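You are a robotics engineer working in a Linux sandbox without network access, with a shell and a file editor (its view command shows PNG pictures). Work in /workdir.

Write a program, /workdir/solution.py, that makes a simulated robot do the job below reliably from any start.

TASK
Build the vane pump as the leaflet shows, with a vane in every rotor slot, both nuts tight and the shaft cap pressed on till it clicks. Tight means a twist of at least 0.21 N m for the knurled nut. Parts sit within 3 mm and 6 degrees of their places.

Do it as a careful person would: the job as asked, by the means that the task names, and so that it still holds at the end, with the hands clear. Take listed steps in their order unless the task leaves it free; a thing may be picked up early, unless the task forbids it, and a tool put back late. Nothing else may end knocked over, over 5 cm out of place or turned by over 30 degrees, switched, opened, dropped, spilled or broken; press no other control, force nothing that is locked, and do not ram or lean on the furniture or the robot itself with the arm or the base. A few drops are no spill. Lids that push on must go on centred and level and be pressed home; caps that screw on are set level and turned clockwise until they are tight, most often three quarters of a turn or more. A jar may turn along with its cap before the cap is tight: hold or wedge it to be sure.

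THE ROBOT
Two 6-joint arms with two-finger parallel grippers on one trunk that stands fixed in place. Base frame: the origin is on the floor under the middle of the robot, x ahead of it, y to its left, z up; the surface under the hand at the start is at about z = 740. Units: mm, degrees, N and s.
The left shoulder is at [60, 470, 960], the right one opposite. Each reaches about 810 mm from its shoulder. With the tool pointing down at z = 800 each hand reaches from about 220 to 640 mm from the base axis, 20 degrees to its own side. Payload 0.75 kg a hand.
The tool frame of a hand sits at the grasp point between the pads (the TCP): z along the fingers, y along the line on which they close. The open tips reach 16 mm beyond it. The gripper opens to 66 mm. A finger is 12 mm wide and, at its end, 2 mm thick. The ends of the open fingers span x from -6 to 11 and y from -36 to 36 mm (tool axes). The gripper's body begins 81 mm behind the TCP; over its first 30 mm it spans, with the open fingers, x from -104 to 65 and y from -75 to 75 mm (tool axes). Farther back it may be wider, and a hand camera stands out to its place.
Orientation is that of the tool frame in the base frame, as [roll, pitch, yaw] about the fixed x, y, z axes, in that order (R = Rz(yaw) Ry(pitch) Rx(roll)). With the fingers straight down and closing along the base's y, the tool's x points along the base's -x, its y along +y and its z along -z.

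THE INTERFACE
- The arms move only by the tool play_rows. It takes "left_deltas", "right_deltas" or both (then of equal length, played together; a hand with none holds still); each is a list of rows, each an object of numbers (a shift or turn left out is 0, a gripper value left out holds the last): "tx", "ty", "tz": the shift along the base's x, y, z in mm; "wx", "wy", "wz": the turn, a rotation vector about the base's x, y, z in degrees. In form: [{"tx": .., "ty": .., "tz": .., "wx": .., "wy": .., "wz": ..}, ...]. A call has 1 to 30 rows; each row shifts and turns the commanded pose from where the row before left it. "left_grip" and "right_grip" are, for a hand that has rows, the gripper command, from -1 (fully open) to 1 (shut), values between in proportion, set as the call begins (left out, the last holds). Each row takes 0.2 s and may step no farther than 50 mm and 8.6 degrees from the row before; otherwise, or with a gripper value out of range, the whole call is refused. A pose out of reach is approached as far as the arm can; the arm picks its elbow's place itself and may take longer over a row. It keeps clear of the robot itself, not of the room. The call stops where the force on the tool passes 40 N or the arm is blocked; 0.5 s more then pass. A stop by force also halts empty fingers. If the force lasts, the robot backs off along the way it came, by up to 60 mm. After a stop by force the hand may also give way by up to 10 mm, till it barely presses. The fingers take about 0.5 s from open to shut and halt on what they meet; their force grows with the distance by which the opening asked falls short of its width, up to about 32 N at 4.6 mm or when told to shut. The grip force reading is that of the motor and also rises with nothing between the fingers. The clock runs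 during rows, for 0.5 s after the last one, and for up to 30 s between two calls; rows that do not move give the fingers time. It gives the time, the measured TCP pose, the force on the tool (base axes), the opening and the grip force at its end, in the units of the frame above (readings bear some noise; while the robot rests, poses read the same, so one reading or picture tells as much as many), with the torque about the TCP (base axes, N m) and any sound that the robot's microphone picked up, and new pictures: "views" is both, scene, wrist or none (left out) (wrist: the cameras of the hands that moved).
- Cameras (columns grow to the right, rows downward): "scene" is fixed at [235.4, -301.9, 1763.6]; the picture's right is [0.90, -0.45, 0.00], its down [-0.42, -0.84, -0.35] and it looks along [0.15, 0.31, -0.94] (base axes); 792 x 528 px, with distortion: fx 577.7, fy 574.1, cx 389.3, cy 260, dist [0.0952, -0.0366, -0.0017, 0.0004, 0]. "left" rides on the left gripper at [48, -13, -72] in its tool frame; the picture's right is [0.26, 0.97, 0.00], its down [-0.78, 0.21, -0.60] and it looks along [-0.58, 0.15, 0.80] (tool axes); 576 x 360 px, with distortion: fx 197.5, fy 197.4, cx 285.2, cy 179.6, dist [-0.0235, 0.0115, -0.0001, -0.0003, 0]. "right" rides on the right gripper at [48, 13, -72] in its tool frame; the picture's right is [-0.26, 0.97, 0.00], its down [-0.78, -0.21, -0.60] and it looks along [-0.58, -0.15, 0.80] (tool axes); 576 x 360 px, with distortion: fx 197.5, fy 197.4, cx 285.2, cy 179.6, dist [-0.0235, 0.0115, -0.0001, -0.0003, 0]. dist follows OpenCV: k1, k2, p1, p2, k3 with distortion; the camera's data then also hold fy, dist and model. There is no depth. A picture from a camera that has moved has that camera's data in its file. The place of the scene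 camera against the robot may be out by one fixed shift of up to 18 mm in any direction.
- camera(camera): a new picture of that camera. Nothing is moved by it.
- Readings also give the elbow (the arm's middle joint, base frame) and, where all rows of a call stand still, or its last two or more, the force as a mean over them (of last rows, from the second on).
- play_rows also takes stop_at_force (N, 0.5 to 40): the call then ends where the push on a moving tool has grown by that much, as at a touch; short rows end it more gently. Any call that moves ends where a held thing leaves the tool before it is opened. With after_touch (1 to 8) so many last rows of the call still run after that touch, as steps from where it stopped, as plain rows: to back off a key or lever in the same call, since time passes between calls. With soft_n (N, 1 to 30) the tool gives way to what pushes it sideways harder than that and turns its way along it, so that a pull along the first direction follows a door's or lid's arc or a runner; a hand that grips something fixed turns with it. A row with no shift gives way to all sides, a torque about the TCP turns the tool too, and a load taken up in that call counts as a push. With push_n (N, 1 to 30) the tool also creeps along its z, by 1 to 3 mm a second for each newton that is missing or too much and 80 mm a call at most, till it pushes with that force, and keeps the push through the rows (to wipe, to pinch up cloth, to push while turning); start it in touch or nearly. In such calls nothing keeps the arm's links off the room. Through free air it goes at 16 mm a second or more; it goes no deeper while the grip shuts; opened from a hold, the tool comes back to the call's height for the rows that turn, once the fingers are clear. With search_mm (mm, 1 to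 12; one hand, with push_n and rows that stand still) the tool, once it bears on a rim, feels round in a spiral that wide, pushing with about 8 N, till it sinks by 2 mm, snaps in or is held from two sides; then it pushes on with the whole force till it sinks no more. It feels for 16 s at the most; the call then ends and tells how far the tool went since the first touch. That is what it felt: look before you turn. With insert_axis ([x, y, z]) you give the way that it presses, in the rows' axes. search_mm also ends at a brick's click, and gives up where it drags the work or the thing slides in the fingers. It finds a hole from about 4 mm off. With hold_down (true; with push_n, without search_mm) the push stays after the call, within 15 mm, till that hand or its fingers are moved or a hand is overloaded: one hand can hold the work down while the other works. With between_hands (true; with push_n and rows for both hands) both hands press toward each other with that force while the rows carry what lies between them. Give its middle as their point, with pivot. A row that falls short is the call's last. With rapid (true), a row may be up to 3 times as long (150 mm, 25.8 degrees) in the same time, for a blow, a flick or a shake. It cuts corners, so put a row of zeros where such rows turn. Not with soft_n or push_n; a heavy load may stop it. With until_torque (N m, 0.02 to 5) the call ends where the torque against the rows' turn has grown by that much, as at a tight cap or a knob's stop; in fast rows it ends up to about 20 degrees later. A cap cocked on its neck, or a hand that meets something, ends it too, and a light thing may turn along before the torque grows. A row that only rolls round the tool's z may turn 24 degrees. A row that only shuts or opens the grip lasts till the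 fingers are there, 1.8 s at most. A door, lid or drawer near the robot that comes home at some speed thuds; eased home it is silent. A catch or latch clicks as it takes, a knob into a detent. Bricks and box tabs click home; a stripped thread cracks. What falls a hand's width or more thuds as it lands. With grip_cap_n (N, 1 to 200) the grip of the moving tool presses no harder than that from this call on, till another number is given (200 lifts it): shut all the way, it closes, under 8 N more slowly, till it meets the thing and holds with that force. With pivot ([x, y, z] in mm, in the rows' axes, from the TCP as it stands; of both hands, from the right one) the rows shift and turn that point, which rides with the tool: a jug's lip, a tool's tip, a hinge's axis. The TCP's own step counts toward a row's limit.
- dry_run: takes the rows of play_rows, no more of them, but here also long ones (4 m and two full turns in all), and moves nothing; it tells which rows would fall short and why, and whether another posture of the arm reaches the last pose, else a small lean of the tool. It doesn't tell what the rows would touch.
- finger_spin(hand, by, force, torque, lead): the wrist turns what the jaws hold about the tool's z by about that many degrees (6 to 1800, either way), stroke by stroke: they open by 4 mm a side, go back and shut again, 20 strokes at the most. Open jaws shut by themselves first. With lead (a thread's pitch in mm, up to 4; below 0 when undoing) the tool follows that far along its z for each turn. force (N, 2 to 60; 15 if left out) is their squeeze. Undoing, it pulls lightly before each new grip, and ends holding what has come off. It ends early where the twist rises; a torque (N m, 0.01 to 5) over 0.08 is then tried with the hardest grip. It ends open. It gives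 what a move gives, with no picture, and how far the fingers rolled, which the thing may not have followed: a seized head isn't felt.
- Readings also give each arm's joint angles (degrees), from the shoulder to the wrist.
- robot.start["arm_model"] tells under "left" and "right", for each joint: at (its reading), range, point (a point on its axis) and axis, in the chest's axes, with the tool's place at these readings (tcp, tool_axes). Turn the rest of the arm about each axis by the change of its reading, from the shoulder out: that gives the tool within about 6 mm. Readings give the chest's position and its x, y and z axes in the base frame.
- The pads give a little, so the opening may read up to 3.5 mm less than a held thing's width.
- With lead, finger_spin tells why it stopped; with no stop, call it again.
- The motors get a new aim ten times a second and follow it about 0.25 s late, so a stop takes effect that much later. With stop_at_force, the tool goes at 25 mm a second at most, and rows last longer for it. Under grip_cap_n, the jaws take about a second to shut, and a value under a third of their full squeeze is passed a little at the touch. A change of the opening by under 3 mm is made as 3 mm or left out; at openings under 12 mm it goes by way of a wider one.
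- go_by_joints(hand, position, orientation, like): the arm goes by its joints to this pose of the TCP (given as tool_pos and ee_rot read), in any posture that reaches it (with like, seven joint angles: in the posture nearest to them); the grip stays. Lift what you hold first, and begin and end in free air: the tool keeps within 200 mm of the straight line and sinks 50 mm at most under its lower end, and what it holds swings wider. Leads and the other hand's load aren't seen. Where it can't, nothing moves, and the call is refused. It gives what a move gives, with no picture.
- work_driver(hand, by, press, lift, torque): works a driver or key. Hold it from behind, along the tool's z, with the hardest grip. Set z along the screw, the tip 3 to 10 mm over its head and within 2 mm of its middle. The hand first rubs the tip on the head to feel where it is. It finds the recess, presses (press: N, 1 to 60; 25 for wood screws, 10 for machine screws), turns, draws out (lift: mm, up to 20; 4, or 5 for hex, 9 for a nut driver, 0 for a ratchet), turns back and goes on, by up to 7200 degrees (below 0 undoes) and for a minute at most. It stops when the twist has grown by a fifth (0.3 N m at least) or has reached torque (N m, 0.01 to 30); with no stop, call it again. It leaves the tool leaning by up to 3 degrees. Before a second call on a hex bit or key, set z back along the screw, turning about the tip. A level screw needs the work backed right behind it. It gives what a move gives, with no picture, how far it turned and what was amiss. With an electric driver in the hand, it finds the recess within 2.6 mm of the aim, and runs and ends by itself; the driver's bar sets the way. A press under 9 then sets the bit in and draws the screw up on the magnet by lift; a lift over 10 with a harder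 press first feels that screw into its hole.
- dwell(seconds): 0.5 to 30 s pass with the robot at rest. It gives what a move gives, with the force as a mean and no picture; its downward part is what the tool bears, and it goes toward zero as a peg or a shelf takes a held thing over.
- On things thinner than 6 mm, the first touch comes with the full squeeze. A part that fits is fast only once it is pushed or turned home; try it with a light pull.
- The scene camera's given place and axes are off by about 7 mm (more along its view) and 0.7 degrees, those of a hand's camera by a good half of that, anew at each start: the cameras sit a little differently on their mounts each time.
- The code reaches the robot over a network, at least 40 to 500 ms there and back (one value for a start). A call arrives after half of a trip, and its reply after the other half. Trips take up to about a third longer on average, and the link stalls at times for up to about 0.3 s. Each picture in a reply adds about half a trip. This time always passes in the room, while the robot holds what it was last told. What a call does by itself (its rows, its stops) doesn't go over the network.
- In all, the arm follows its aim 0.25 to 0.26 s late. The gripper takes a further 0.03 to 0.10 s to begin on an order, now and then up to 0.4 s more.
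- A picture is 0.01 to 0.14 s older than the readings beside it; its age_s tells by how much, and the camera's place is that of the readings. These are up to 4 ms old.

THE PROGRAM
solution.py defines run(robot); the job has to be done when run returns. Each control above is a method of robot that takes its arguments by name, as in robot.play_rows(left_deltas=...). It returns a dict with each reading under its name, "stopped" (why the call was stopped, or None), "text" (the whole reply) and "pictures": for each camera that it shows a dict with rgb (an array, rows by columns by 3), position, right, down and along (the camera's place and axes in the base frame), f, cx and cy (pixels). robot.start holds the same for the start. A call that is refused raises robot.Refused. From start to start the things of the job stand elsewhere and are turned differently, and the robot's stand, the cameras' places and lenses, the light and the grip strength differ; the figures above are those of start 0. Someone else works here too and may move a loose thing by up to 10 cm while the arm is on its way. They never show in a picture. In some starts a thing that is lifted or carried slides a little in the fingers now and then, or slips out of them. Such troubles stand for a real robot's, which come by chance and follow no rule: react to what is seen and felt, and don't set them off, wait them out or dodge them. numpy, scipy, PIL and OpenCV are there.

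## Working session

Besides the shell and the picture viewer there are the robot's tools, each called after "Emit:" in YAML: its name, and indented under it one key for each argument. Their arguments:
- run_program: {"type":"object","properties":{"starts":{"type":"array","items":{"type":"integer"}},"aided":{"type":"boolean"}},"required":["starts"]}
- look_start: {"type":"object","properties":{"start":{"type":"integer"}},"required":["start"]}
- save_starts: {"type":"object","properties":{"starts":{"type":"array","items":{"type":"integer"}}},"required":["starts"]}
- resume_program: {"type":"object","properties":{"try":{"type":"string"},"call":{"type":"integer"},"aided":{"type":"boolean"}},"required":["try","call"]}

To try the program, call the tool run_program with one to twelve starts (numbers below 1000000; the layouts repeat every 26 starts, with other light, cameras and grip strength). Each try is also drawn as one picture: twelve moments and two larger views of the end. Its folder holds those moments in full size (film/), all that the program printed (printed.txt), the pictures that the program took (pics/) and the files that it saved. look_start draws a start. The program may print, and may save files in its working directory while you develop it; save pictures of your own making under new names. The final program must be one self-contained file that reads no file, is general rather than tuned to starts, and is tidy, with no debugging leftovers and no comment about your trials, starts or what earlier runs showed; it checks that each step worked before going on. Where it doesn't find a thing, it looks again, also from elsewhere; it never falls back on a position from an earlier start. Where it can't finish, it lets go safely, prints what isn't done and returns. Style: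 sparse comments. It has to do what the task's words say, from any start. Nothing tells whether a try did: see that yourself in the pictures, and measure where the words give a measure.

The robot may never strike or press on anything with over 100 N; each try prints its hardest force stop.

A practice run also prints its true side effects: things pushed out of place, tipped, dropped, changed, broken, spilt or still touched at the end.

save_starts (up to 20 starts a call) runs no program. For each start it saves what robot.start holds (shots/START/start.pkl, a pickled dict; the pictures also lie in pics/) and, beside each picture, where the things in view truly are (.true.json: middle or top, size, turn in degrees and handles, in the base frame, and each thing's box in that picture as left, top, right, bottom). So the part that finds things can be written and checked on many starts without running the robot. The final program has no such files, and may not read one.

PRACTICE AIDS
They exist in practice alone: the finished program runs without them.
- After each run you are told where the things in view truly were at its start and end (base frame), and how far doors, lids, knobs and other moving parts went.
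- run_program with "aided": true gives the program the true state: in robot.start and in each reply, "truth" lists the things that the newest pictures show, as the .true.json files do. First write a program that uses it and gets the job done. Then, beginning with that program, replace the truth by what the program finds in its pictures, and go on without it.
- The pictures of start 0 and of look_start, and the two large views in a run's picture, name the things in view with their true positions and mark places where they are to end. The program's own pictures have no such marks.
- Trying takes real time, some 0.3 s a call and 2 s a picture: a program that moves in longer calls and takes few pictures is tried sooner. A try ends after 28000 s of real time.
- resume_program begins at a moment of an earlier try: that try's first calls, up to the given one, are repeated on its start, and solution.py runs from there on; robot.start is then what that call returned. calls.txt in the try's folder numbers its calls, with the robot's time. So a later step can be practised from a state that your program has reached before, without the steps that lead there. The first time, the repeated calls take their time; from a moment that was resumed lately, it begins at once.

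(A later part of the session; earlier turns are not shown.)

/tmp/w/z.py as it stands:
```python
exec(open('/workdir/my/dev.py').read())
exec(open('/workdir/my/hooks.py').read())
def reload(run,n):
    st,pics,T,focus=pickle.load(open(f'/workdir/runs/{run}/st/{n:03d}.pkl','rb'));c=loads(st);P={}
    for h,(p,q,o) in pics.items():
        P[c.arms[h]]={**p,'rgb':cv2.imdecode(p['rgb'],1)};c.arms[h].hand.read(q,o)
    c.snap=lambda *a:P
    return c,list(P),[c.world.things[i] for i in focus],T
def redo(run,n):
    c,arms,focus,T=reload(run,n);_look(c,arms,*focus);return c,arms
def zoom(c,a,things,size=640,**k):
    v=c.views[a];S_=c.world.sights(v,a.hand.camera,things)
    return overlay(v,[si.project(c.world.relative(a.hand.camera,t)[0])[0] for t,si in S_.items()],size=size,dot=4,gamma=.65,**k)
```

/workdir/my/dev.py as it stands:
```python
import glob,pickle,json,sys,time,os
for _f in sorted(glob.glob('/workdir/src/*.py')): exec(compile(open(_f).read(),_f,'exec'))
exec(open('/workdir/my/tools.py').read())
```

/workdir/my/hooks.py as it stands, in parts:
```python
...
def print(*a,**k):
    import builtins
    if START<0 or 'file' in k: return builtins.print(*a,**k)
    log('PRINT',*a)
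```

```bash
cd /workdir; cat my/ideal.py my/basepos.py /tmp/w/pl.py; cat > /tmp/w/t5.py <<'E'
import glob,json,numpy as np
for s in list(range(26))+list(range(56,68)):
    o={}
    for f in glob.glob(f'/workdir/shots/{s}/pics/*.true.json'):
        d=json.load(open(f));d=d if isinstance(d,list) else d.get('things',d)
        for t in d: o[t['name']]=t
    def f(n):
        if n not in o: return '-'
        c=o[n]['centre'];return '(%d,%d) r%d t%d'%(c[0],c[1],min(np.hypot(c[0]-60,c[1]-y) for y in(470,-470)),o[n]['tilt'])
    print(s,s%26,'ring',f('cam ring'),'bronze',f('bronze wear plate'),'steel',f('steel port plate'),'cover',f('pump cover'))
E
python /tmp/w/t5.py
```

```text
# a Cell with things at their true places (exec after dev.py and hooks.py)
def ideal(s,cls=None):
    st=pickle.load(open(f'/workdir/shots/{s}/start.pkl','rb'))
    class R: start=st
    c=(cls or Fitter)(R);T=truth(s)
    def of(n): return [t for t in T if t['name']==n]
    def put(t,d):
        t.put(None,flat(*d['centre'][:2],d['centre'][2]-t.kind.middle[2],d['yaw']),IN_PLACE)
    B=pickle.load(open('/workdir/my/bases.pkl','rb'))[s]
    c.base.put(None,flat(B[0],B[1],BODY_TOP,B[2]),IN_PLACE)
    sh=of('pump shaft')[0];M=flat(*sh['centre'][:2],TABLE,sh['yaw'])@flat(0,-39);c.tray.put(None,M,IN_PLACE)
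    for t,(_,m) in zip(c.pins+[c.shaft,c.rotor]+c.vanes,TRAY_PLACES): t.put(c.tray,m,IN_PLACE)
    b=of('bronze wear plate')[0];M=flat(*b['centre'][:2],TABLE,b['yaw'])@flat(-65,52);c.board.put(None,M,IN_PLACE)
    for t,(_,m) in zip((c.bronze,c.steel),BOARD_PLACES): t.put(c.board,m,IN_PLACE)
    for t,n,k in ((c.ring,'cam ring',0),(c.cover,'pump cover',0),(c.cap,'shaft cap',0),(c.nuts[0],'knurled nut',0),(c.nuts[1],'knurled nut',1)):
        if len(of(n))>k: put(t,of(n)[k])
    for t in (c.ring,c.cover):
        lean(t,[o for o in (c.base,c.board,c.tray,c.bronze,c.steel)])
    st=pickle.load(open('/workdir/my/leaf.pkl','rb')).get(s) if os.path.exists('/workdir/my/leaf.pkl') else None
    if st is not None: c.leaflet.put(None,st,IN_PLACE)
    return c
def lean(t,others):
    P=np.array([p for p in grid(np.linspace(-48,48,49),np.linspace(-29,29,30),[0]) if t.kind.shape.solids[0].distance(np.array([p[0],p[1],5.]))<.1])
    W=xf(t.M,P);h=np.full(len(P),TABLE)
    for s_ in [s_ for o in others for s_ in o.solids()]:
        for z in np.arange(741,768.,1):
            h=np.where(s_.distance(np.c_[W[:,:2],0*h+z])<=.01,np.maximum(h,z),h)
    a,b=np.meshgrid(np.arange(-25,25.1,.5),np.arange(-25,25.1,.5));a,b=a.ravel(),b.ravel()
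    z=(h[None]-np.sin(a*DEG)[:,None]*P[:,1]+np.sin(b*DEG)[:,None]*P[:,0]).max(1)+.002*(abs(a)+abs(b));i=z.argmin()
    t.M=flat(*t.M[:2,3],z[i],yaw_of(t.M))@frame(R=rx(a[i])@ry(b[i]))
import pickle,numpy as np,cv2
def ray(p,uv):
    K=np.array([[p['f'],0,p['cx']],[0,p['fy'],p['cy']],[0,0,1]])
    n=cv2.undistortPoints(np.array([[uv]],float),K,np.array(p['dist']))[0,0]
    return p['right']*n[0]+p['down']*n[1]+p['along']
def hit(p,uv,z):
    r=ray(p,uv);return p['position']+r*(z-p['position'][2])/r[2]
px={0:(441,237),1:(1194-792,313),4:(375,1305-1056),5:(1169-792,1304-1056),6:(403,253),9:(1220-792,841-528),10:(409,1340-1056),11:(1157-792,1335-1056),12:(357,266),13:(1210-792,266),15:(1193-792,801-528),16:(439,1349-1056),17:(1208-792,1306-1056),18:(438,261),19:(1183-792,273),21:(1213-792,830-528),22:(402,1331-1056)}
for s in range(26):
    d=pickle.load(open(f'shots/{s}/start.pkl','rb'))
    a=d['arm_model']
    L=np.array(a['left']['point'][1])+d['chest position'];R=np.array(a['right']['point'][1])+d['chest position']
    o=''
    if s in px:
        b=hit(d['pictures']['scene'],px[s],795)
        o=f"base {b.round()} dL {np.hypot(*(b-L)[:2]):.0f} dR {np.hypot(*(b-R)[:2]):.0f}"
    print(s,L,R,o)
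exec(open('/tmp/w/z.py').read());exec(open('/workdir/my/ideal.py').read())
def log(*a): pass
def desc(p,t): return '%s%s t%d %s e%d'%(p.arm.name[0],t.kind.holds.index(p.hold),round(np.arcsin(-p.grip[2,0])/DEG),S(np.array(p.seat.lean)@p.seat.M[:3,:3],0) if np.any(p.seat.lean) else '',p.seat.end) if p.arm else ''
VA='v' in sys.argv
for s in [int(a) for a in sys.argv[1:] if a!='v']:
  c=ideal(s,Builder);o='%2d %s '%(s,S(c.base.M[:2,3],0));B=c.base;t0=time.time();v=''
  for t in (*c.nuts,c.cap,c.cover):
    def lh(t,seat,pl,a):
      global o;d,spot=c.layover(t,seat,pl);o+='AWAY %s %.1f | '%(nm(t),d)
      if spot: t.M=spot.M
    c.lay_handy=lh;c.clear_away(t)
  for t,seat in ((c.pins[0],Seat(B,flat(*DOWELS[0],-12),(12,),6)),(c.pins[1],Seat(B,flat(*DOWELS[1],-12),(12,),6)),(c.bronze,Seat(B,flat(),(61.5,44))),(c.shaft,Seat(B,flat(z=-22),(30,22),4)),(c.rotor,Seat(B,flat(z=8),(64,22))),(c.ring,Seat(B,flat(z=8),(53.5,36,22))),*[(v,None) for v in c.vanes],(c.steel,Seat(B,flat(z=30),(42,31.5,14))),(c.cover,Seat(B,flat(z=38),(34,23.5,6))),*[(n,Seat(B,flat(*st,59),(2,),-1)) for n,st in zip(c.nuts,STUDS) if n.known],(c.cap,Seat(B,flat(z=62),(10,),4))):
    if not t.known: continue
    if seat is None:
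        if not VA: t.known=False;continue
        if not c.slots: c.share_slots()
        y=c.handiest_yaw(t)
        if y is not None: c.rotor.M=flat(z=8,yaw=y);v+='Y%d '%y
        seat=c.slot(c.slots[t])
    pl=c.places(t,seat);p=c.plan(t,seat,pl);d=np.inf
    if p.cost>EASY:
        if t.kind not in (PIN,SHAFT): d,spot=c.layover(t,seat,pl)
        if t.kind is not VANE: o+='%s %.1f (%.1f) | '%(nm(t)[:2],p.cost,d)
    if t.kind is VANE:
        if d+1<p.cost: p=c.plan(t,seat,pl,spot.M);v+='R%.1f/'%(d-p.cost)
        v+='%d:%.1f %s | '%(wrap(60*c.slots[t]-90),p.cost,desc(p,t))
    t.put(seat.parent,seat.M,IN_PLACE)
  print(o,'%.0fs'%(time.time()-t0),'\n     '*VA,v,flush=True)
0 0 ring (378,190) r423 t6 bronze (473,201) r492 t0 steel (576,212) r576 t0 cover (380,310) r357 t7
1 1 ring (608,522) r550 t17 bronze (489,333) r450 t0 steel (591,351) r544 t0 cover (349,256) r359 t0
2 2 ring (564,521) r506 t18 bronze (429,317) r399 t0 steel (532,334) r491 t0 cover (331,256) r345 t0
3 3 ring (436,387) r385 t16 bronze (495,237) r493 t0 steel (599,230) r590 t0 cover (563,72) r641 t10
4 4 ring (407,116) r495 t0 bronze (516,200) r529 t0 steel (620,188) r626 t0 cover (658,386) r603 t12
5 5 ring (397,488) r337 t13 bronze (421,325) r389 t0 steel (524,316) r488 t0 cover (574,120) r621 t10
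6 6 ring (335,277) r335 t0 bronze (434,257) r430 t0 steel (538,259) r522 t0 cover (467,384) r415 t0
7 7 ring (397,318) r369 t20 bronze (511,165) r544 t0 steel (606,208) r605 t0 cover (334,138) r430 t0
8 8 ring (335,176) r402 t0 bronze (417,315) r389 t0 steel (520,330) r480 t0 cover (670,381) r616 t0
9 9 ring (385,395) r333 t14 bronze (382,227) r403 t0 steel (486,218) r494 t0 cover (580,389) r526 t10
10 10 ring (356,298) r342 t11 bronze (486,145) r535 t0 steel (585,177) r601 t0 cover (488,306) r458 t0
11 11 ring (332,258) r344 t0 bronze (456,337) r417 t0 steel (560,340) r516 t0 cover (618,164) r636 t0
12 12 ring (352,152) r431 t0 bronze (485,117) r552 t0 steel (589,106) r642 t0 cover (569,262) r549 t0
13 13 ring (566,87) r634 t10 bronze (450,275) r436 t0 steel (551,301) r519 t0 cover (407,453) r347 t14
14 14 ring (492,431) r433 t12 bronze (514,236) r510 t0 steel (618,244) r602 t0 cover (648,441) r588 t13
15 15 ring (395,53) r534 t11 bronze (466,176) r501 t0 steel (569,194) r579 t0 cover (551,382) r498 t14
16 16 ring (312,280) r315 t6 bronze (420,255) r419 t0 steel (521,283) r497 t0 cover (533,434) r474 t17
17 17 ring (430,47) r561 t8 bronze (415,189) r452 t0 steel (519,201) r532 t0 cover (504,377) r453 t14
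18 18 ring (310,348) r278 t8 bronze (325,133) r428 t0 steel (427,116) r509 t0 cover (446,289) r426 t14
19 19 ring (556,36) r659 t10 bronze (466,197) r489 t0 steel (570,190) r581 t0 cover (631,339) r585 t19
20 20 ring (313,227) r350 t12 bronze (418,72) r535 t0 steel (521,89) r598 t0 cover (504,295) r477 t10
21 21 ring (483,55) r592 t15 bronze (413,186) r453 t0 steel (517,187) r537 t0 cover (584,329) r542 t19
22 22 ring (581,487) r521 t11 bronze (510,268) r493 t0 steel (612,288) r581 t0 cover (654,396) r598 t15
23 23 ring (497,427) r439 t12 bronze (516,231) r514 t0 steel (619,235) r606 t0 cover (342,180) r404 t0
24 24 ring (413,359) r370 t13 bronze (432,226) r444 t0 steel (525,180) r548 t0 cover (600,330) r557 t14
25 25 ring (402,179) r449 t9 bronze (492,170) r525 t0 steel (590,204) r593 t0 cover (567,425) r508 t9
56 4 ring (407,115) r496 t0 bronze (516,200) r529 t0 steel (620,188) r626 t0 cover (658,385) r604 t12
57 5 ring (397,488) r337 t13 bronze (421,325) r389 t0 steel (524,316) r488 t0 cover (574,121) r621 t10
58 6 ring (335,277) r335 t0 bronze (434,257) r430 t0 steel (538,259) r522 t0 cover (467,384) r415 t0
59 7 ring (397,318) r369 t20 bronze (511,165) r544 t0 steel (606,208) r605 t0 cover (334,138) r430 t0
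60 8 ring (335,176) r402 t0 bronze (418,315) r390 t0 steel (520,330) r480 t0 cover (670,381) r616 t0
61 9 ring (385,395) r333 t14 bronze (382,227) r403 t0 steel (486,218) r494 t0 cover (580,389) r526 t10
62 10 ring (356,298) r342 t11 bronze (486,145) r535 t0 steel (585,177) r601 t0 cover (488,306) r458 t0
63 11 ring (332,258) r344 t0 bronze (456,337) r417 t0 steel (560,340) r516 t0 cover (618,164) r636 t0
64 12 ring (352,152) r431 t0 bronze (485,117) r552 t0 steel (589,106) r642 t0 cover (569,262) r549 t0
65 13 ring (566,87) r634 t10 bronze (450,275) r436 t0 steel (551,300) r519 t0 cover (407,453) r347 t14
66 14 ring (492,431) r433 t12 bronze (514,236) r510 t0 steel (618,244) r602 t0 cover (648,441) r588 t13
67 15 ring (395,53) r534 t11 bronze (466,176) r501 t0 steel (569,194) r579 t0 cover (551,382) r498 t14
```

```bash
cd /workdir; wc -l src/*.py; cat src/a_geom.py src/b_shape.py src/c_parts.py
```

```text
   119 src/a_geom.py
   126 src/b_shape.py
   173 src/c_parts.py
   179 src/d_view.py
    62 src/e_kin.py
   316 src/f_world.py
   184 src/g_arm.py
   160 src/h_plan.py
   219 src/i_cell.py
   352 src/j_hands.py
   258 src/k_build.py
  2148 total
"""Builds the vane pump: one hand carries and fits each part while the other watches it."""
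import collections
import dataclasses
import functools
import itertools

import cv2
import numpy as np
from scipy.optimize import linear_sum_assignment
from scipy.spatial import ConvexHull
from scipy.spatial.distance import cdist
from scipy.spatial.transform import Rotation

# ---------------------------------------------------------------- geometry (mm, degrees)

TABLE = 740.0
UP = np.array([0.0, 0.0, 1.0])
DEG = np.pi / 180
norm = np.linalg.norm


def rx(a):
    c, s = np.cos(a * DEG), np.sin(a * DEG)
    return np.array([[1, 0, 0], [0, c, -s], [0, s, c]])


def ry(a):
    c, s = np.cos(a * DEG), np.sin(a * DEG)
    return np.array([[c, 0, s], [0, 1, 0], [-s, 0, c]])


def rz(a):
    c, s = np.cos(a * DEG), np.sin(a * DEG)
    return np.array([[c, -s, 0], [s, c, 0], [0, 0, 1]])


def frame(p=(0, 0, 0), R=None):
    M = np.eye(4)
    M[:3, 3] = p
    if R is not None:
        M[:3, :3] = R
    return M


def flat(x=0.0, y=0.0, z=0.0, yaw=0.0):
    return frame((x, y, z), rz(yaw))


def inv(M):
    return frame(-M[:3, :3].T @ M[:3, 3], M[:3, :3].T)


def xf(M, P):
    return np.asarray(P, float) @ M[:3, :3].T + M[:3, 3]


def turn(w):
    return cv2.Rodrigues(np.asarray(w, float) * DEG)[0]


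def delta(A, B):
    """Shift and turn, in the outer axes, that take pose A to pose B."""
    w = cv2.Rodrigues(B[:3, :3] @ A[:3, :3].T)[0][:, 0] / DEG
    return np.concatenate([B[:3, 3] - A[:3, 3], w])


def moved(A, d):
    return frame(A[:3, 3] + d[:3], turn(d[3:]) @ A[:3, :3])


def nudge(d):
    return frame(d[:3], turn(d[3:]))


def local_delta(A, B):
    return delta(np.eye(4), inv(A) @ B)


def shifted(A, d):
    return frame(A[:3, 3] + d, A[:3, :3])


def raised(A, h):
    return shifted(A, UP * h)


def skew(v):
    return np.array([[0, -v[2], v[1]], [v[2], 0, -v[0]], [-v[1], v[0], 0]])


def adjoint(M):
    """Takes a small shift and turn in M's axes to the outer axes."""
    out = np.zeros((6, 6))
    out[:3, :3] = out[3:, 3:] = M[:3, :3]
    out[:3, 3:] = skew(M[:3, 3]) @ M[:3, :3] * DEG
    return out


def wrap(a, period=360):
    return (a + period / 2) % period - period / 2


def heading(v):
    return np.arctan2(v[1], v[0]) / DEG


def yaw_of(M):
    return heading(M[:3, 0])


def tilt_of(M):
    return np.arccos(np.clip(M[2, 2], -1, 1)) / DEG


def tool(p, azimuth, tilt):
    """Tool pose whose fingers point down and, by tilt, toward azimuth."""
    return frame(p, rz(azimuth) @ ry(-tilt) @ np.diag([-1.0, 1.0, -1.0]))


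# ---------------------------------------------------------------- shapes

SPACING = 2.0
FAN = np.arange(16) * np.pi / 8
FACES = np.vstack([np.c_[np.cos(FAN), np.sin(FAN), 0 * FAN], UP, -UP])


class Solid:
    """A convex body, A p <= b; inset is how far inside it its own edge samples may lie."""

    def __init__(self, A, b, centre, radius, inset=0.0):
        self.A, self.b, self.centre, self.radius, self.inset = A, b, np.asarray(centre, float), radius, inset

    def at(self, M, grow=0.0):
        A = self.A @ M[:3, :3].T
        return Solid(A, self.b + A @ M[:3, 3] + grow, xf(M, self.centre), self.radius + 2 * grow, self.inset)

    def distance(self, P):
        return (P @ self.A.T - self.b).max(-1)

    def hides(self, eye, P):
        rate = (P - eye) @ self.A.T
        t = (self.b - self.inset - 0.45 - self.A @ eye) / np.where(np.abs(rate) < 1e-9, 1e-9, rate)
        return np.where(rate < 0, t, 0).max(1).clip(0) < np.where(rate >= 0, t, 1).min(1).clip(None, 1)


def hidden(solids, eye, P):
    """Which of the points P lie behind any of the solids, seen from eye."""
    out = np.zeros(len(P), bool)
    if len(P) and solids:
        ray, c = P - eye, np.array([s.centre for s in solids]) - eye
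        along, length = c @ ray.T, (ray * ray).sum(1)
        t = np.clip(along / length, 0, 1)
        near = (c * c).sum(1)[:, None] - 2 * t * along + t * t * length < np.array([[s.radius ** 2] for s in solids])
        for k in np.flatnonzero(near.any(1)):
            i = np.flatnonzero(near[k] & ~out)
            out[i] = solids[k].hides(eye, P[i])
    return out


class Shape:
    """A thing as edge samples (to fit it), solids and skin points (for sight lines and clearance)."""

    def __init__(self):
        self.P, self.D, self.skin = np.zeros((0, 3)), np.zeros((0, 3)), np.zeros((0, 3))
        self.solids, self.drums = [], []

    def line(self, a, b):
        a, b = np.asarray(a, float), np.asarray(b, float)
        n = int(norm(b - a) / SPACING + 0.5)
        if n:
            self.P = np.vstack([self.P, a + np.outer((np.arange(n) + 0.5) / n, b - a)])
            self.D = np.vstack([self.D, np.tile((b - a) / norm(b - a), (n, 1))])
        return self

    def path(self, points):
            self.line(a, b)
        return self

    def arc(self, at, r, z, a0=0, a1=360, r2=None):
        r2 = r2 or r
        n = max(int((a1 - a0) * DEG * r / SPACING + 0.5), int((a1 - a0) / 30), 1)
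        a = (a0 + (np.arange(n) + 0.5) / n * (a1 - a0)) * DEG
        D = np.c_[-r * np.sin(a), r2 * np.cos(a), 0 * a]
        self.P = np.vstack([self.P, np.c_[at[0] + r * np.cos(a), at[1] + r2 * np.sin(a), 0 * a + z]])
        self.D = np.vstack([self.D, D / norm(D, axis=1)[:, None]])
        return self

    def loop(self, hx, hy, r, z, at=(0, 0)):
        x, y = at
        for k, (sx, sy) in enumerate(((1, 1), (-1, 1), (-1, -1), (1, -1))):
            if r > 1:
                self.arc((x + sx * (hx - r), y + sy * (hy - r)), r, z, 90 * k, 90 * k + 90)
        for s in (1, -1):
            self.line((x - hx + r, y + s * hy, z), (x + hx - r, y + s * hy, z))
            self.line((x + s * hx, y - hy + r, z), (x + s * hx, y + hy - r, z))
        return self

    def block(self, hx, hy, r, z0, z1, at=(0, 0), edges='tbs', bevel=0.0):
        """Upright block with round corners; edges names what shows of it: top, bottom, sides."""
        for name, z in (('t', z1 - bevel), ('b', z0 + bevel)):
            if name in edges:
                self.loop(hx - bevel, hy - bevel, max(r - bevel, 0), z, at)
        centre, hz = np.array([*at, (z0 + z1) / 2]), (z1 - z0) / 2
        A = FACES if r > 1 else FACES[[0, 4, 8, 12, 16, 17]]
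        self.solids.append(Solid(A, np.abs(A) @ (hx - r, hy - r, hz - r) + r + A @ centre, centre,
                                 norm([hx, hy, hz]), bevel))
        if 's' in edges:
            self.drums.append((centre, hx, hy, hz - bevel, r))
        rim = Shape().loop(hx, hy, r, 0, at).P[::2]
        levels = np.linspace(z1, z0, int(2 * hz / (6 if hx < 8 else 25)) + 2)
        self.skin = np.vstack([self.skin] + [rim + UP * z for z in levels])
        return self

    def rod(self, r, z0, z1, at=(0, 0), edges='tbs', bevel=0.0):
        return self.block(r, r, r, z0, z1, at, edges, bevel)

    def hull(self, points):
        points = np.array(points, float)
        planes = np.unique(ConvexHull(points).equations.round(3), axis=0)
        centre = (points.min(0) + points.max(0)) / 2
        self.solids.append(Solid(planes[:, :3], -planes[:, 3], centre, norm(points - centre, axis=1).max()))
        self.skin = np.vstack([self.skin, points])
        return self

    def outline(self, eye):
        """Edge samples, with the side outlines as they show from eye."""
        P, D = [self.P], [self.D]
        for centre, hx, hy, hz, r in self.drums:
            e = eye - centre
            n = max(int(2 * hz / SPACING), 1)
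            z = ((np.arange(n) + 0.5) / n * 2 - 1) * max(hz - 0.7, 0)
            for sx, sy in ((1, 1), (-1, 1), (-1, -1), (1, -1)):
                cx, cy = sx * (hx - r), sy * (hy - r)
                d = np.hypot(e[0] - cx, e[1] - cy)
                if d < r + 0.5:
                    continue
                for side in (1, -1):
                    a = np.arctan2(e[1] - cy, e[0] - cx) + side * np.arccos(r / d)
                    if np.cos(a) * sx >= 0 and np.sin(a) * sy >= 0:
                        P.append(centre + (cx + r * np.cos(a), cy + r * np.sin(a), 0) + np.outer(z, UP))
                        D.append(np.tile(UP, (n, 1)))
        return np.vstack(P), np.vstack(D)


# ---------------------------------------------------------------- the things of the job

STUDS = ((35, 13), (-35, -13))
DOWELS = ((-35, 13), (35, -13))
STUD_TOP = 61.0
BODY_TOP = TABLE + 62
OPEN = 66.0


class Hold:
    """A way to take a thing: across width, at x on its long axis, with the fingertips down to height.

    A spare hold only serves to move the thing to a handier place."""

    def __init__(self, width, height, azimuths=(0,), curved=False, x=0.0, tilts=(-40, 65), roll=0, price=0.0, spare=False):
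        self.width, self.height, self.azimuths, self.curved = width, height, np.array(azimuths), curved
        self.x, self.tilts, self.roll, self.price, self.spare = x, tilts, roll, price, spare
        self.wide, self.loose = min(width + (12 if x else 18), OPEN), min(width + (7 if curved or width > 20 else 4.5), OPEN)


class Kind:
    """A kind of thing. Its frame stands at the middle of its foot; spots are points of its colour.

    It looks the same turned by period (0: round)."""

    def __init__(self, name, shape, colour, spots, period, weight=0.0, *holds):
        self.name, self.shape, self.colour, self.period = name, shape, colour, period
        self.spots, self.weight, self.holds = np.array(spots, float), weight, holds
        self.low, self.high = shape.skin.min(0), shape.skin.max(0)
        self.height = self.high[2]
        self.middle = (self.low + self.high) / 2
        self.radius = norm(self.high - self.middle)
        self.slant = max(3, 100 / self.radius)


def grid(xs, ys, zs):
    return list(itertools.product(xs, ys, zs))


def plate(height, bevel, bore=None, ports=False):
    s = Shape().block(48, 29, 15.5, 0, height, bevel=bevel)
    for z in (0, height):
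        for stud, dowel in zip(STUDS, DOWELS):
            s.arc(stud, 4.4, z).arc(dowel, 3.2, z)
        if bore:
            s.arc((0, 0), bore[0], z, r2=bore[1])
        for x, y, _ in grid((-15, 15), (-8.8, 8.8), [0] * ports):
            s.arc((x, y), 2.2, z)
    return s


def body():
    s = Shape().block(48, 29, 15.5, -10.5, 0, edges='ts', bevel=0.2).block(47, 28, 15, -47, -10.5, edges='')
    s.block(87.3, 57.2, 4.5, -62, -47, edges='t').block(71, 25, 10, -47, -38, edges='').arc((0, 0), 7.1, 0)
    for stud, dowel, side in zip(STUDS, DOWELS, (1, -1)):
        s.rod(3.8, 0, STUD_TOP - 1.5, stud, 's').rod(2.75, STUD_TOP - 1.5, STUD_TOP, stud, 't').arc(dowel, 3.05, 0)
        s.block(11, 5, 0, -35, -13, (19 * side, -34), edges='')
        s.path([(19.1 * side + 9.5 * np.cos(a), -39.7, 9.5 * np.sin(a) - 24.1) for a in np.arange(0, 361, 15) * DEG])
        s.path([(x * side, -29.1, z) for x, z in ((10.8, -2.8), (27.1, -2.8), (27.1, -10.4), (10.8, -10.4), (10.8, -2.8))])
    return s


def rotor():
    s = Shape().rod(21.5, 0, 22, edges='s', bevel=0.3)
    for k in range(6):
        M = flat(yaw=60 * k)
        s.arc((0, 0), 21.2, 21.7, 60 * k + 8, 60 * k + 52).arc((0, 0), 21.2, 0.3, 60 * k + 7, 60 * k + 53)
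        s.path(xf(M, [(21, 2.5, 21.7), (9.5, 2.5, 21.7), (9.5, -2.5, 21.7), (21, -2.5, 21.7)]))
        s.path(xf(M, [(6.4, 3.6, 21.7), (6.4, -3.6, 21.7)]))
        for side in (2.3, -2.3):
            s.path(xf(M, [(21.4, side, 1), (21.4, side, 21)]))
    return s


def shaft():
    s = Shape().rod(5.1, 0, 13, edges='bs').rod(7, 13, 30, bevel=0.3).rod(6.7, 30, 52, edges='s')
    return s.rod(5.8, 52, 94, edges='ts', bevel=0.5)


def board():
    s = Shape().block(124, 98, 0, 0, 10)
    for x in (-89, -41, 41, 89):
        s.block(4, 90, 0, 10, 18, (x, 0), edges='t')
    return s


def tray():
    s = Shape().block(110, 64.3, 5.5, 0, 26, (0, -0.7), bevel=0.3)
    return s.arc((-90, 39), 4, 26).arc((-50, 39), 4, 26).arc((0, 39), 8, 26)


def leaflet():
    corners = [(x, y, z) for x, z in ((0, 0), (149, 257)) for y in (-210, 210)]
    s = Shape().path([corners[k] for k in (0, 1, 3, 2, 0)]).hull(corners + [(200, -210, 0), (200, 210, 0)])
    s.skin = np.vstack([s.skin, s.P[::4]])
    return s


def round_holds(width, height):
    return [Hold(width, height, curved=True, roll=roll, price=abs(roll) / 12, spare=bool(roll)) for roll in (0, 8, -8, 15, -15)]


def plate_spots(z):
    return grid((-40, -24, 0, 24, 40), (-22, 22), [z]) + grid((-42, -28, 28, 42), [0], [z])


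BASE = Kind('pump body', body(), 'dark', grid((-75, -40, 0, 40, 75), (-51, 49), [-47]) + grid((-80, 80), (-30, 0, 30), [-47]), 180)
TRAY = Kind('tray', tray(), 'blue', grid(range(-100, 101, 40), (-56, -20, 10, 56), [26]), 360)
BOARD = Kind('board', board(), 'wood', grid((-114, -65, -15, 15, 65, 114), (-92, -50, 0, 50, 92), [10]), 180)
LEAFLET = Kind('leaflet', leaflet(), 'paper', [(0.58 * z, y, z) for z in (8, 60, 120, 180) for y in range(-195, 196, 65)], 360)
PIN = Kind('dowel pin', Shape().rod(3, 0, 56, bevel=0.35), 'metal', grid([0], [0], range(4, 56, 6)), 0, 0.1,
           Hold(6, 45, curved=True))
SHAFT = Kind('shaft', shaft(), 'metal', grid([0], [0], range(5, 94, 7)), 60, 0.5, Hold(11.6, 70, range(0, 60, 10), True))
ROTOR = Kind('rotor', rotor(), 'metal', [rz(30 + 60 * k) @ (15, 0, 22) for k in range(6)], 60, 1.5,
             Hold(43, 10, (-10, 0, 10), True))
VANE = Kind('vane', Shape().block(5.8, 2.1, 0, 0, 22, bevel=0.25), 'brown', grid((-3, 3), [0], (4, 11, 18)), 180, 0.0,
            Hold(4.2, 14), Hold(4.2, 16, (0, 180), x=4, price=0.4), Hold(11.6, 15, (90,), price=0.3))
BRONZE = Kind('bronze plate', plate(8, 0.3, (7.5, 7.5), True), 'bronze', plate_spots(8), 180, 2.0, Hold(58, 1))
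RING = Kind('cam ring', plate(22, 0.3, (25.7, 22.6)), 'iron', grid((-42, -30, 30, 42), (-21, 0, 21), [22]), 180, 3.0,
            Hold(58, 8), Hold(24, 12, (90, -90), x=36, tilts=(-25, 35), price=1.5, spare=True))
STEEL = Kind('steel plate', plate(8, 0.3, (6.5, 6.5), True), 'grey', plate_spots(8), 180, 2.0, Hold(58, 1))
COVER = Kind('cover', plate(13, 0.6).rod(14.3, 13, 18.5, bevel=0.3).arc((0, 0), 5.9, 18.5), 'pale', plate_spots(13), 180, 1.5,
             Hold(58, 2.5), Hold(28.6, 13, range(0, 180, 20), True, tilts=(-30, 40), price=1.0, spare=True))
NUT = Kind('nut', Shape().rod(14, 10, 22, bevel=0.6).rod(8.7, 0, 10, edges='bs').arc((0, 0), 4.1, 22), 'brass',
           grid((-8, 8), (-8, 8), [17]) + [(0, 0, 12)], 0, 0.3, *round_holds(28, 11.5))
CAP = Kind('cap', Shape().rod(9, 0, 16, bevel=0.6), 'red', grid((-4, 4), (-4, 4), [10]), 0, 0.0, *round_holds(18, 5))
PLATES = (BRONZE, RING, STEEL, COVER)

TRAY_PLACES = ([(PIN, flat(x, 39, 10)) for x in (-90, -50)] + [(SHAFT, flat(0, 39, 4)), (ROTOR, flat(70, 33, 26))]
               + [(VANE, flat(x, -43, 19, 90)) for x in range(-90, 91, 36)])
BOARD_PLACES = [(BRONZE, flat(65, -52, 18)), (STEEL, flat(65, 52, 18))]

# Colours as middle and spread of log(red / green), log(blue / green) and log(green).
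COLOURS = {
    'blue': ((-0.42, 0.58, 4.4), (0.3, 0.25, 1.0)),
    'wood': ((0.3, -0.52, 4.8), (0.14, 0.25, 0.7)),
    'bronze': ((0.4, -0.8, 4.7), (0.17, 0.33, 0.8)),
    'brown': ((0.5, -0.4, 4.0), (0.24, 0.4, 0.9)),
    'brass': ((0.12, -0.9, 4.9), (0.14, 0.32, 0.8)),
    'red': ((1.1, -0.1, 4.1), (0.42, 0.25, 0.9)),
    'dark': ((0.0, 0.02, 3.5), (0.16, 0.16, 0.6)),
    'iron': ((-0.02, 0.02, 3.9), (0.16, 0.16, 0.7)),
    'grey': ((0.0, 0.02, 4.7), (0.12, 0.15, 0.55)),
    'pale': ((0.0, -0.03, 5.2), (0.1, 0.14, 0.45)),
    'paper': ((0.02, -0.08, 5.3), (0.1, 0.13, 0.4)),
    'metal': ((-0.05, -0.03, 4.8), (0.16, 0.16, 0.8)),
}

# ---------------------------------------------------------------- the hand, in its tool frame

PINCH = np.array([3.1, 0.0, 12.0])
CAMERA = {'right': frame((48.3, 12.8, -72.3), Rotation.from_matrix(
    [[-0.2561, -0.7757, -0.5768], [0.9667, -0.2056, -0.1527], [0, -0.5967, 0.8025]]).as_matrix())}
CAMERA['left'] = np.diag([1, -1, 1, 1]) @ CAMERA['right'] @ np.diag([-1, 1, 1, 1])


@functools.lru_cache(None)
def hand_shape(opening):
    s = Shape()
    for side in (1, -1):
        def finger(points):
            return (np.array(points, float) + (0, opening / 2, 0)) * (1, side, 1)
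        s.path(finger([(8.6, 3.3, 14.0), (17.7, 23.4, -32.0)])).path(finger([(-2.6, 0.2, 13.9), (-25.7, 6.7, -50.2)]))
        s.path(finger([(7.2, -0.05, 16.3), (-0.8, -0.05, 16.3)]))
        waist = grid((19.4, -22.3), (5.7, 27.2), [-40.5])
        tip = grid((8.1, -1.8), (0, 2.1), [16.3])
        s.hull(finger(np.vstack(np.linspace(tip, waist, 17))))
        s.hull(finger(waist + [(x, y, z) for x, z in ((29, -44), (36, -56), (35, -72), (20, -84), (-32, -65), (-28, -84))
                               for y in (6, 32)]))
    s.hull(grid((-34, 27), (-77, 77), (-79, -130))).hull(grid((30, 68), (-25, 25), (-70, -102)))
    return s.hull(grid((-109, -30), (-30, 30), (-80, -160))).hull(grid((-40, 40), (-40, 40), (-130, -230)))
```

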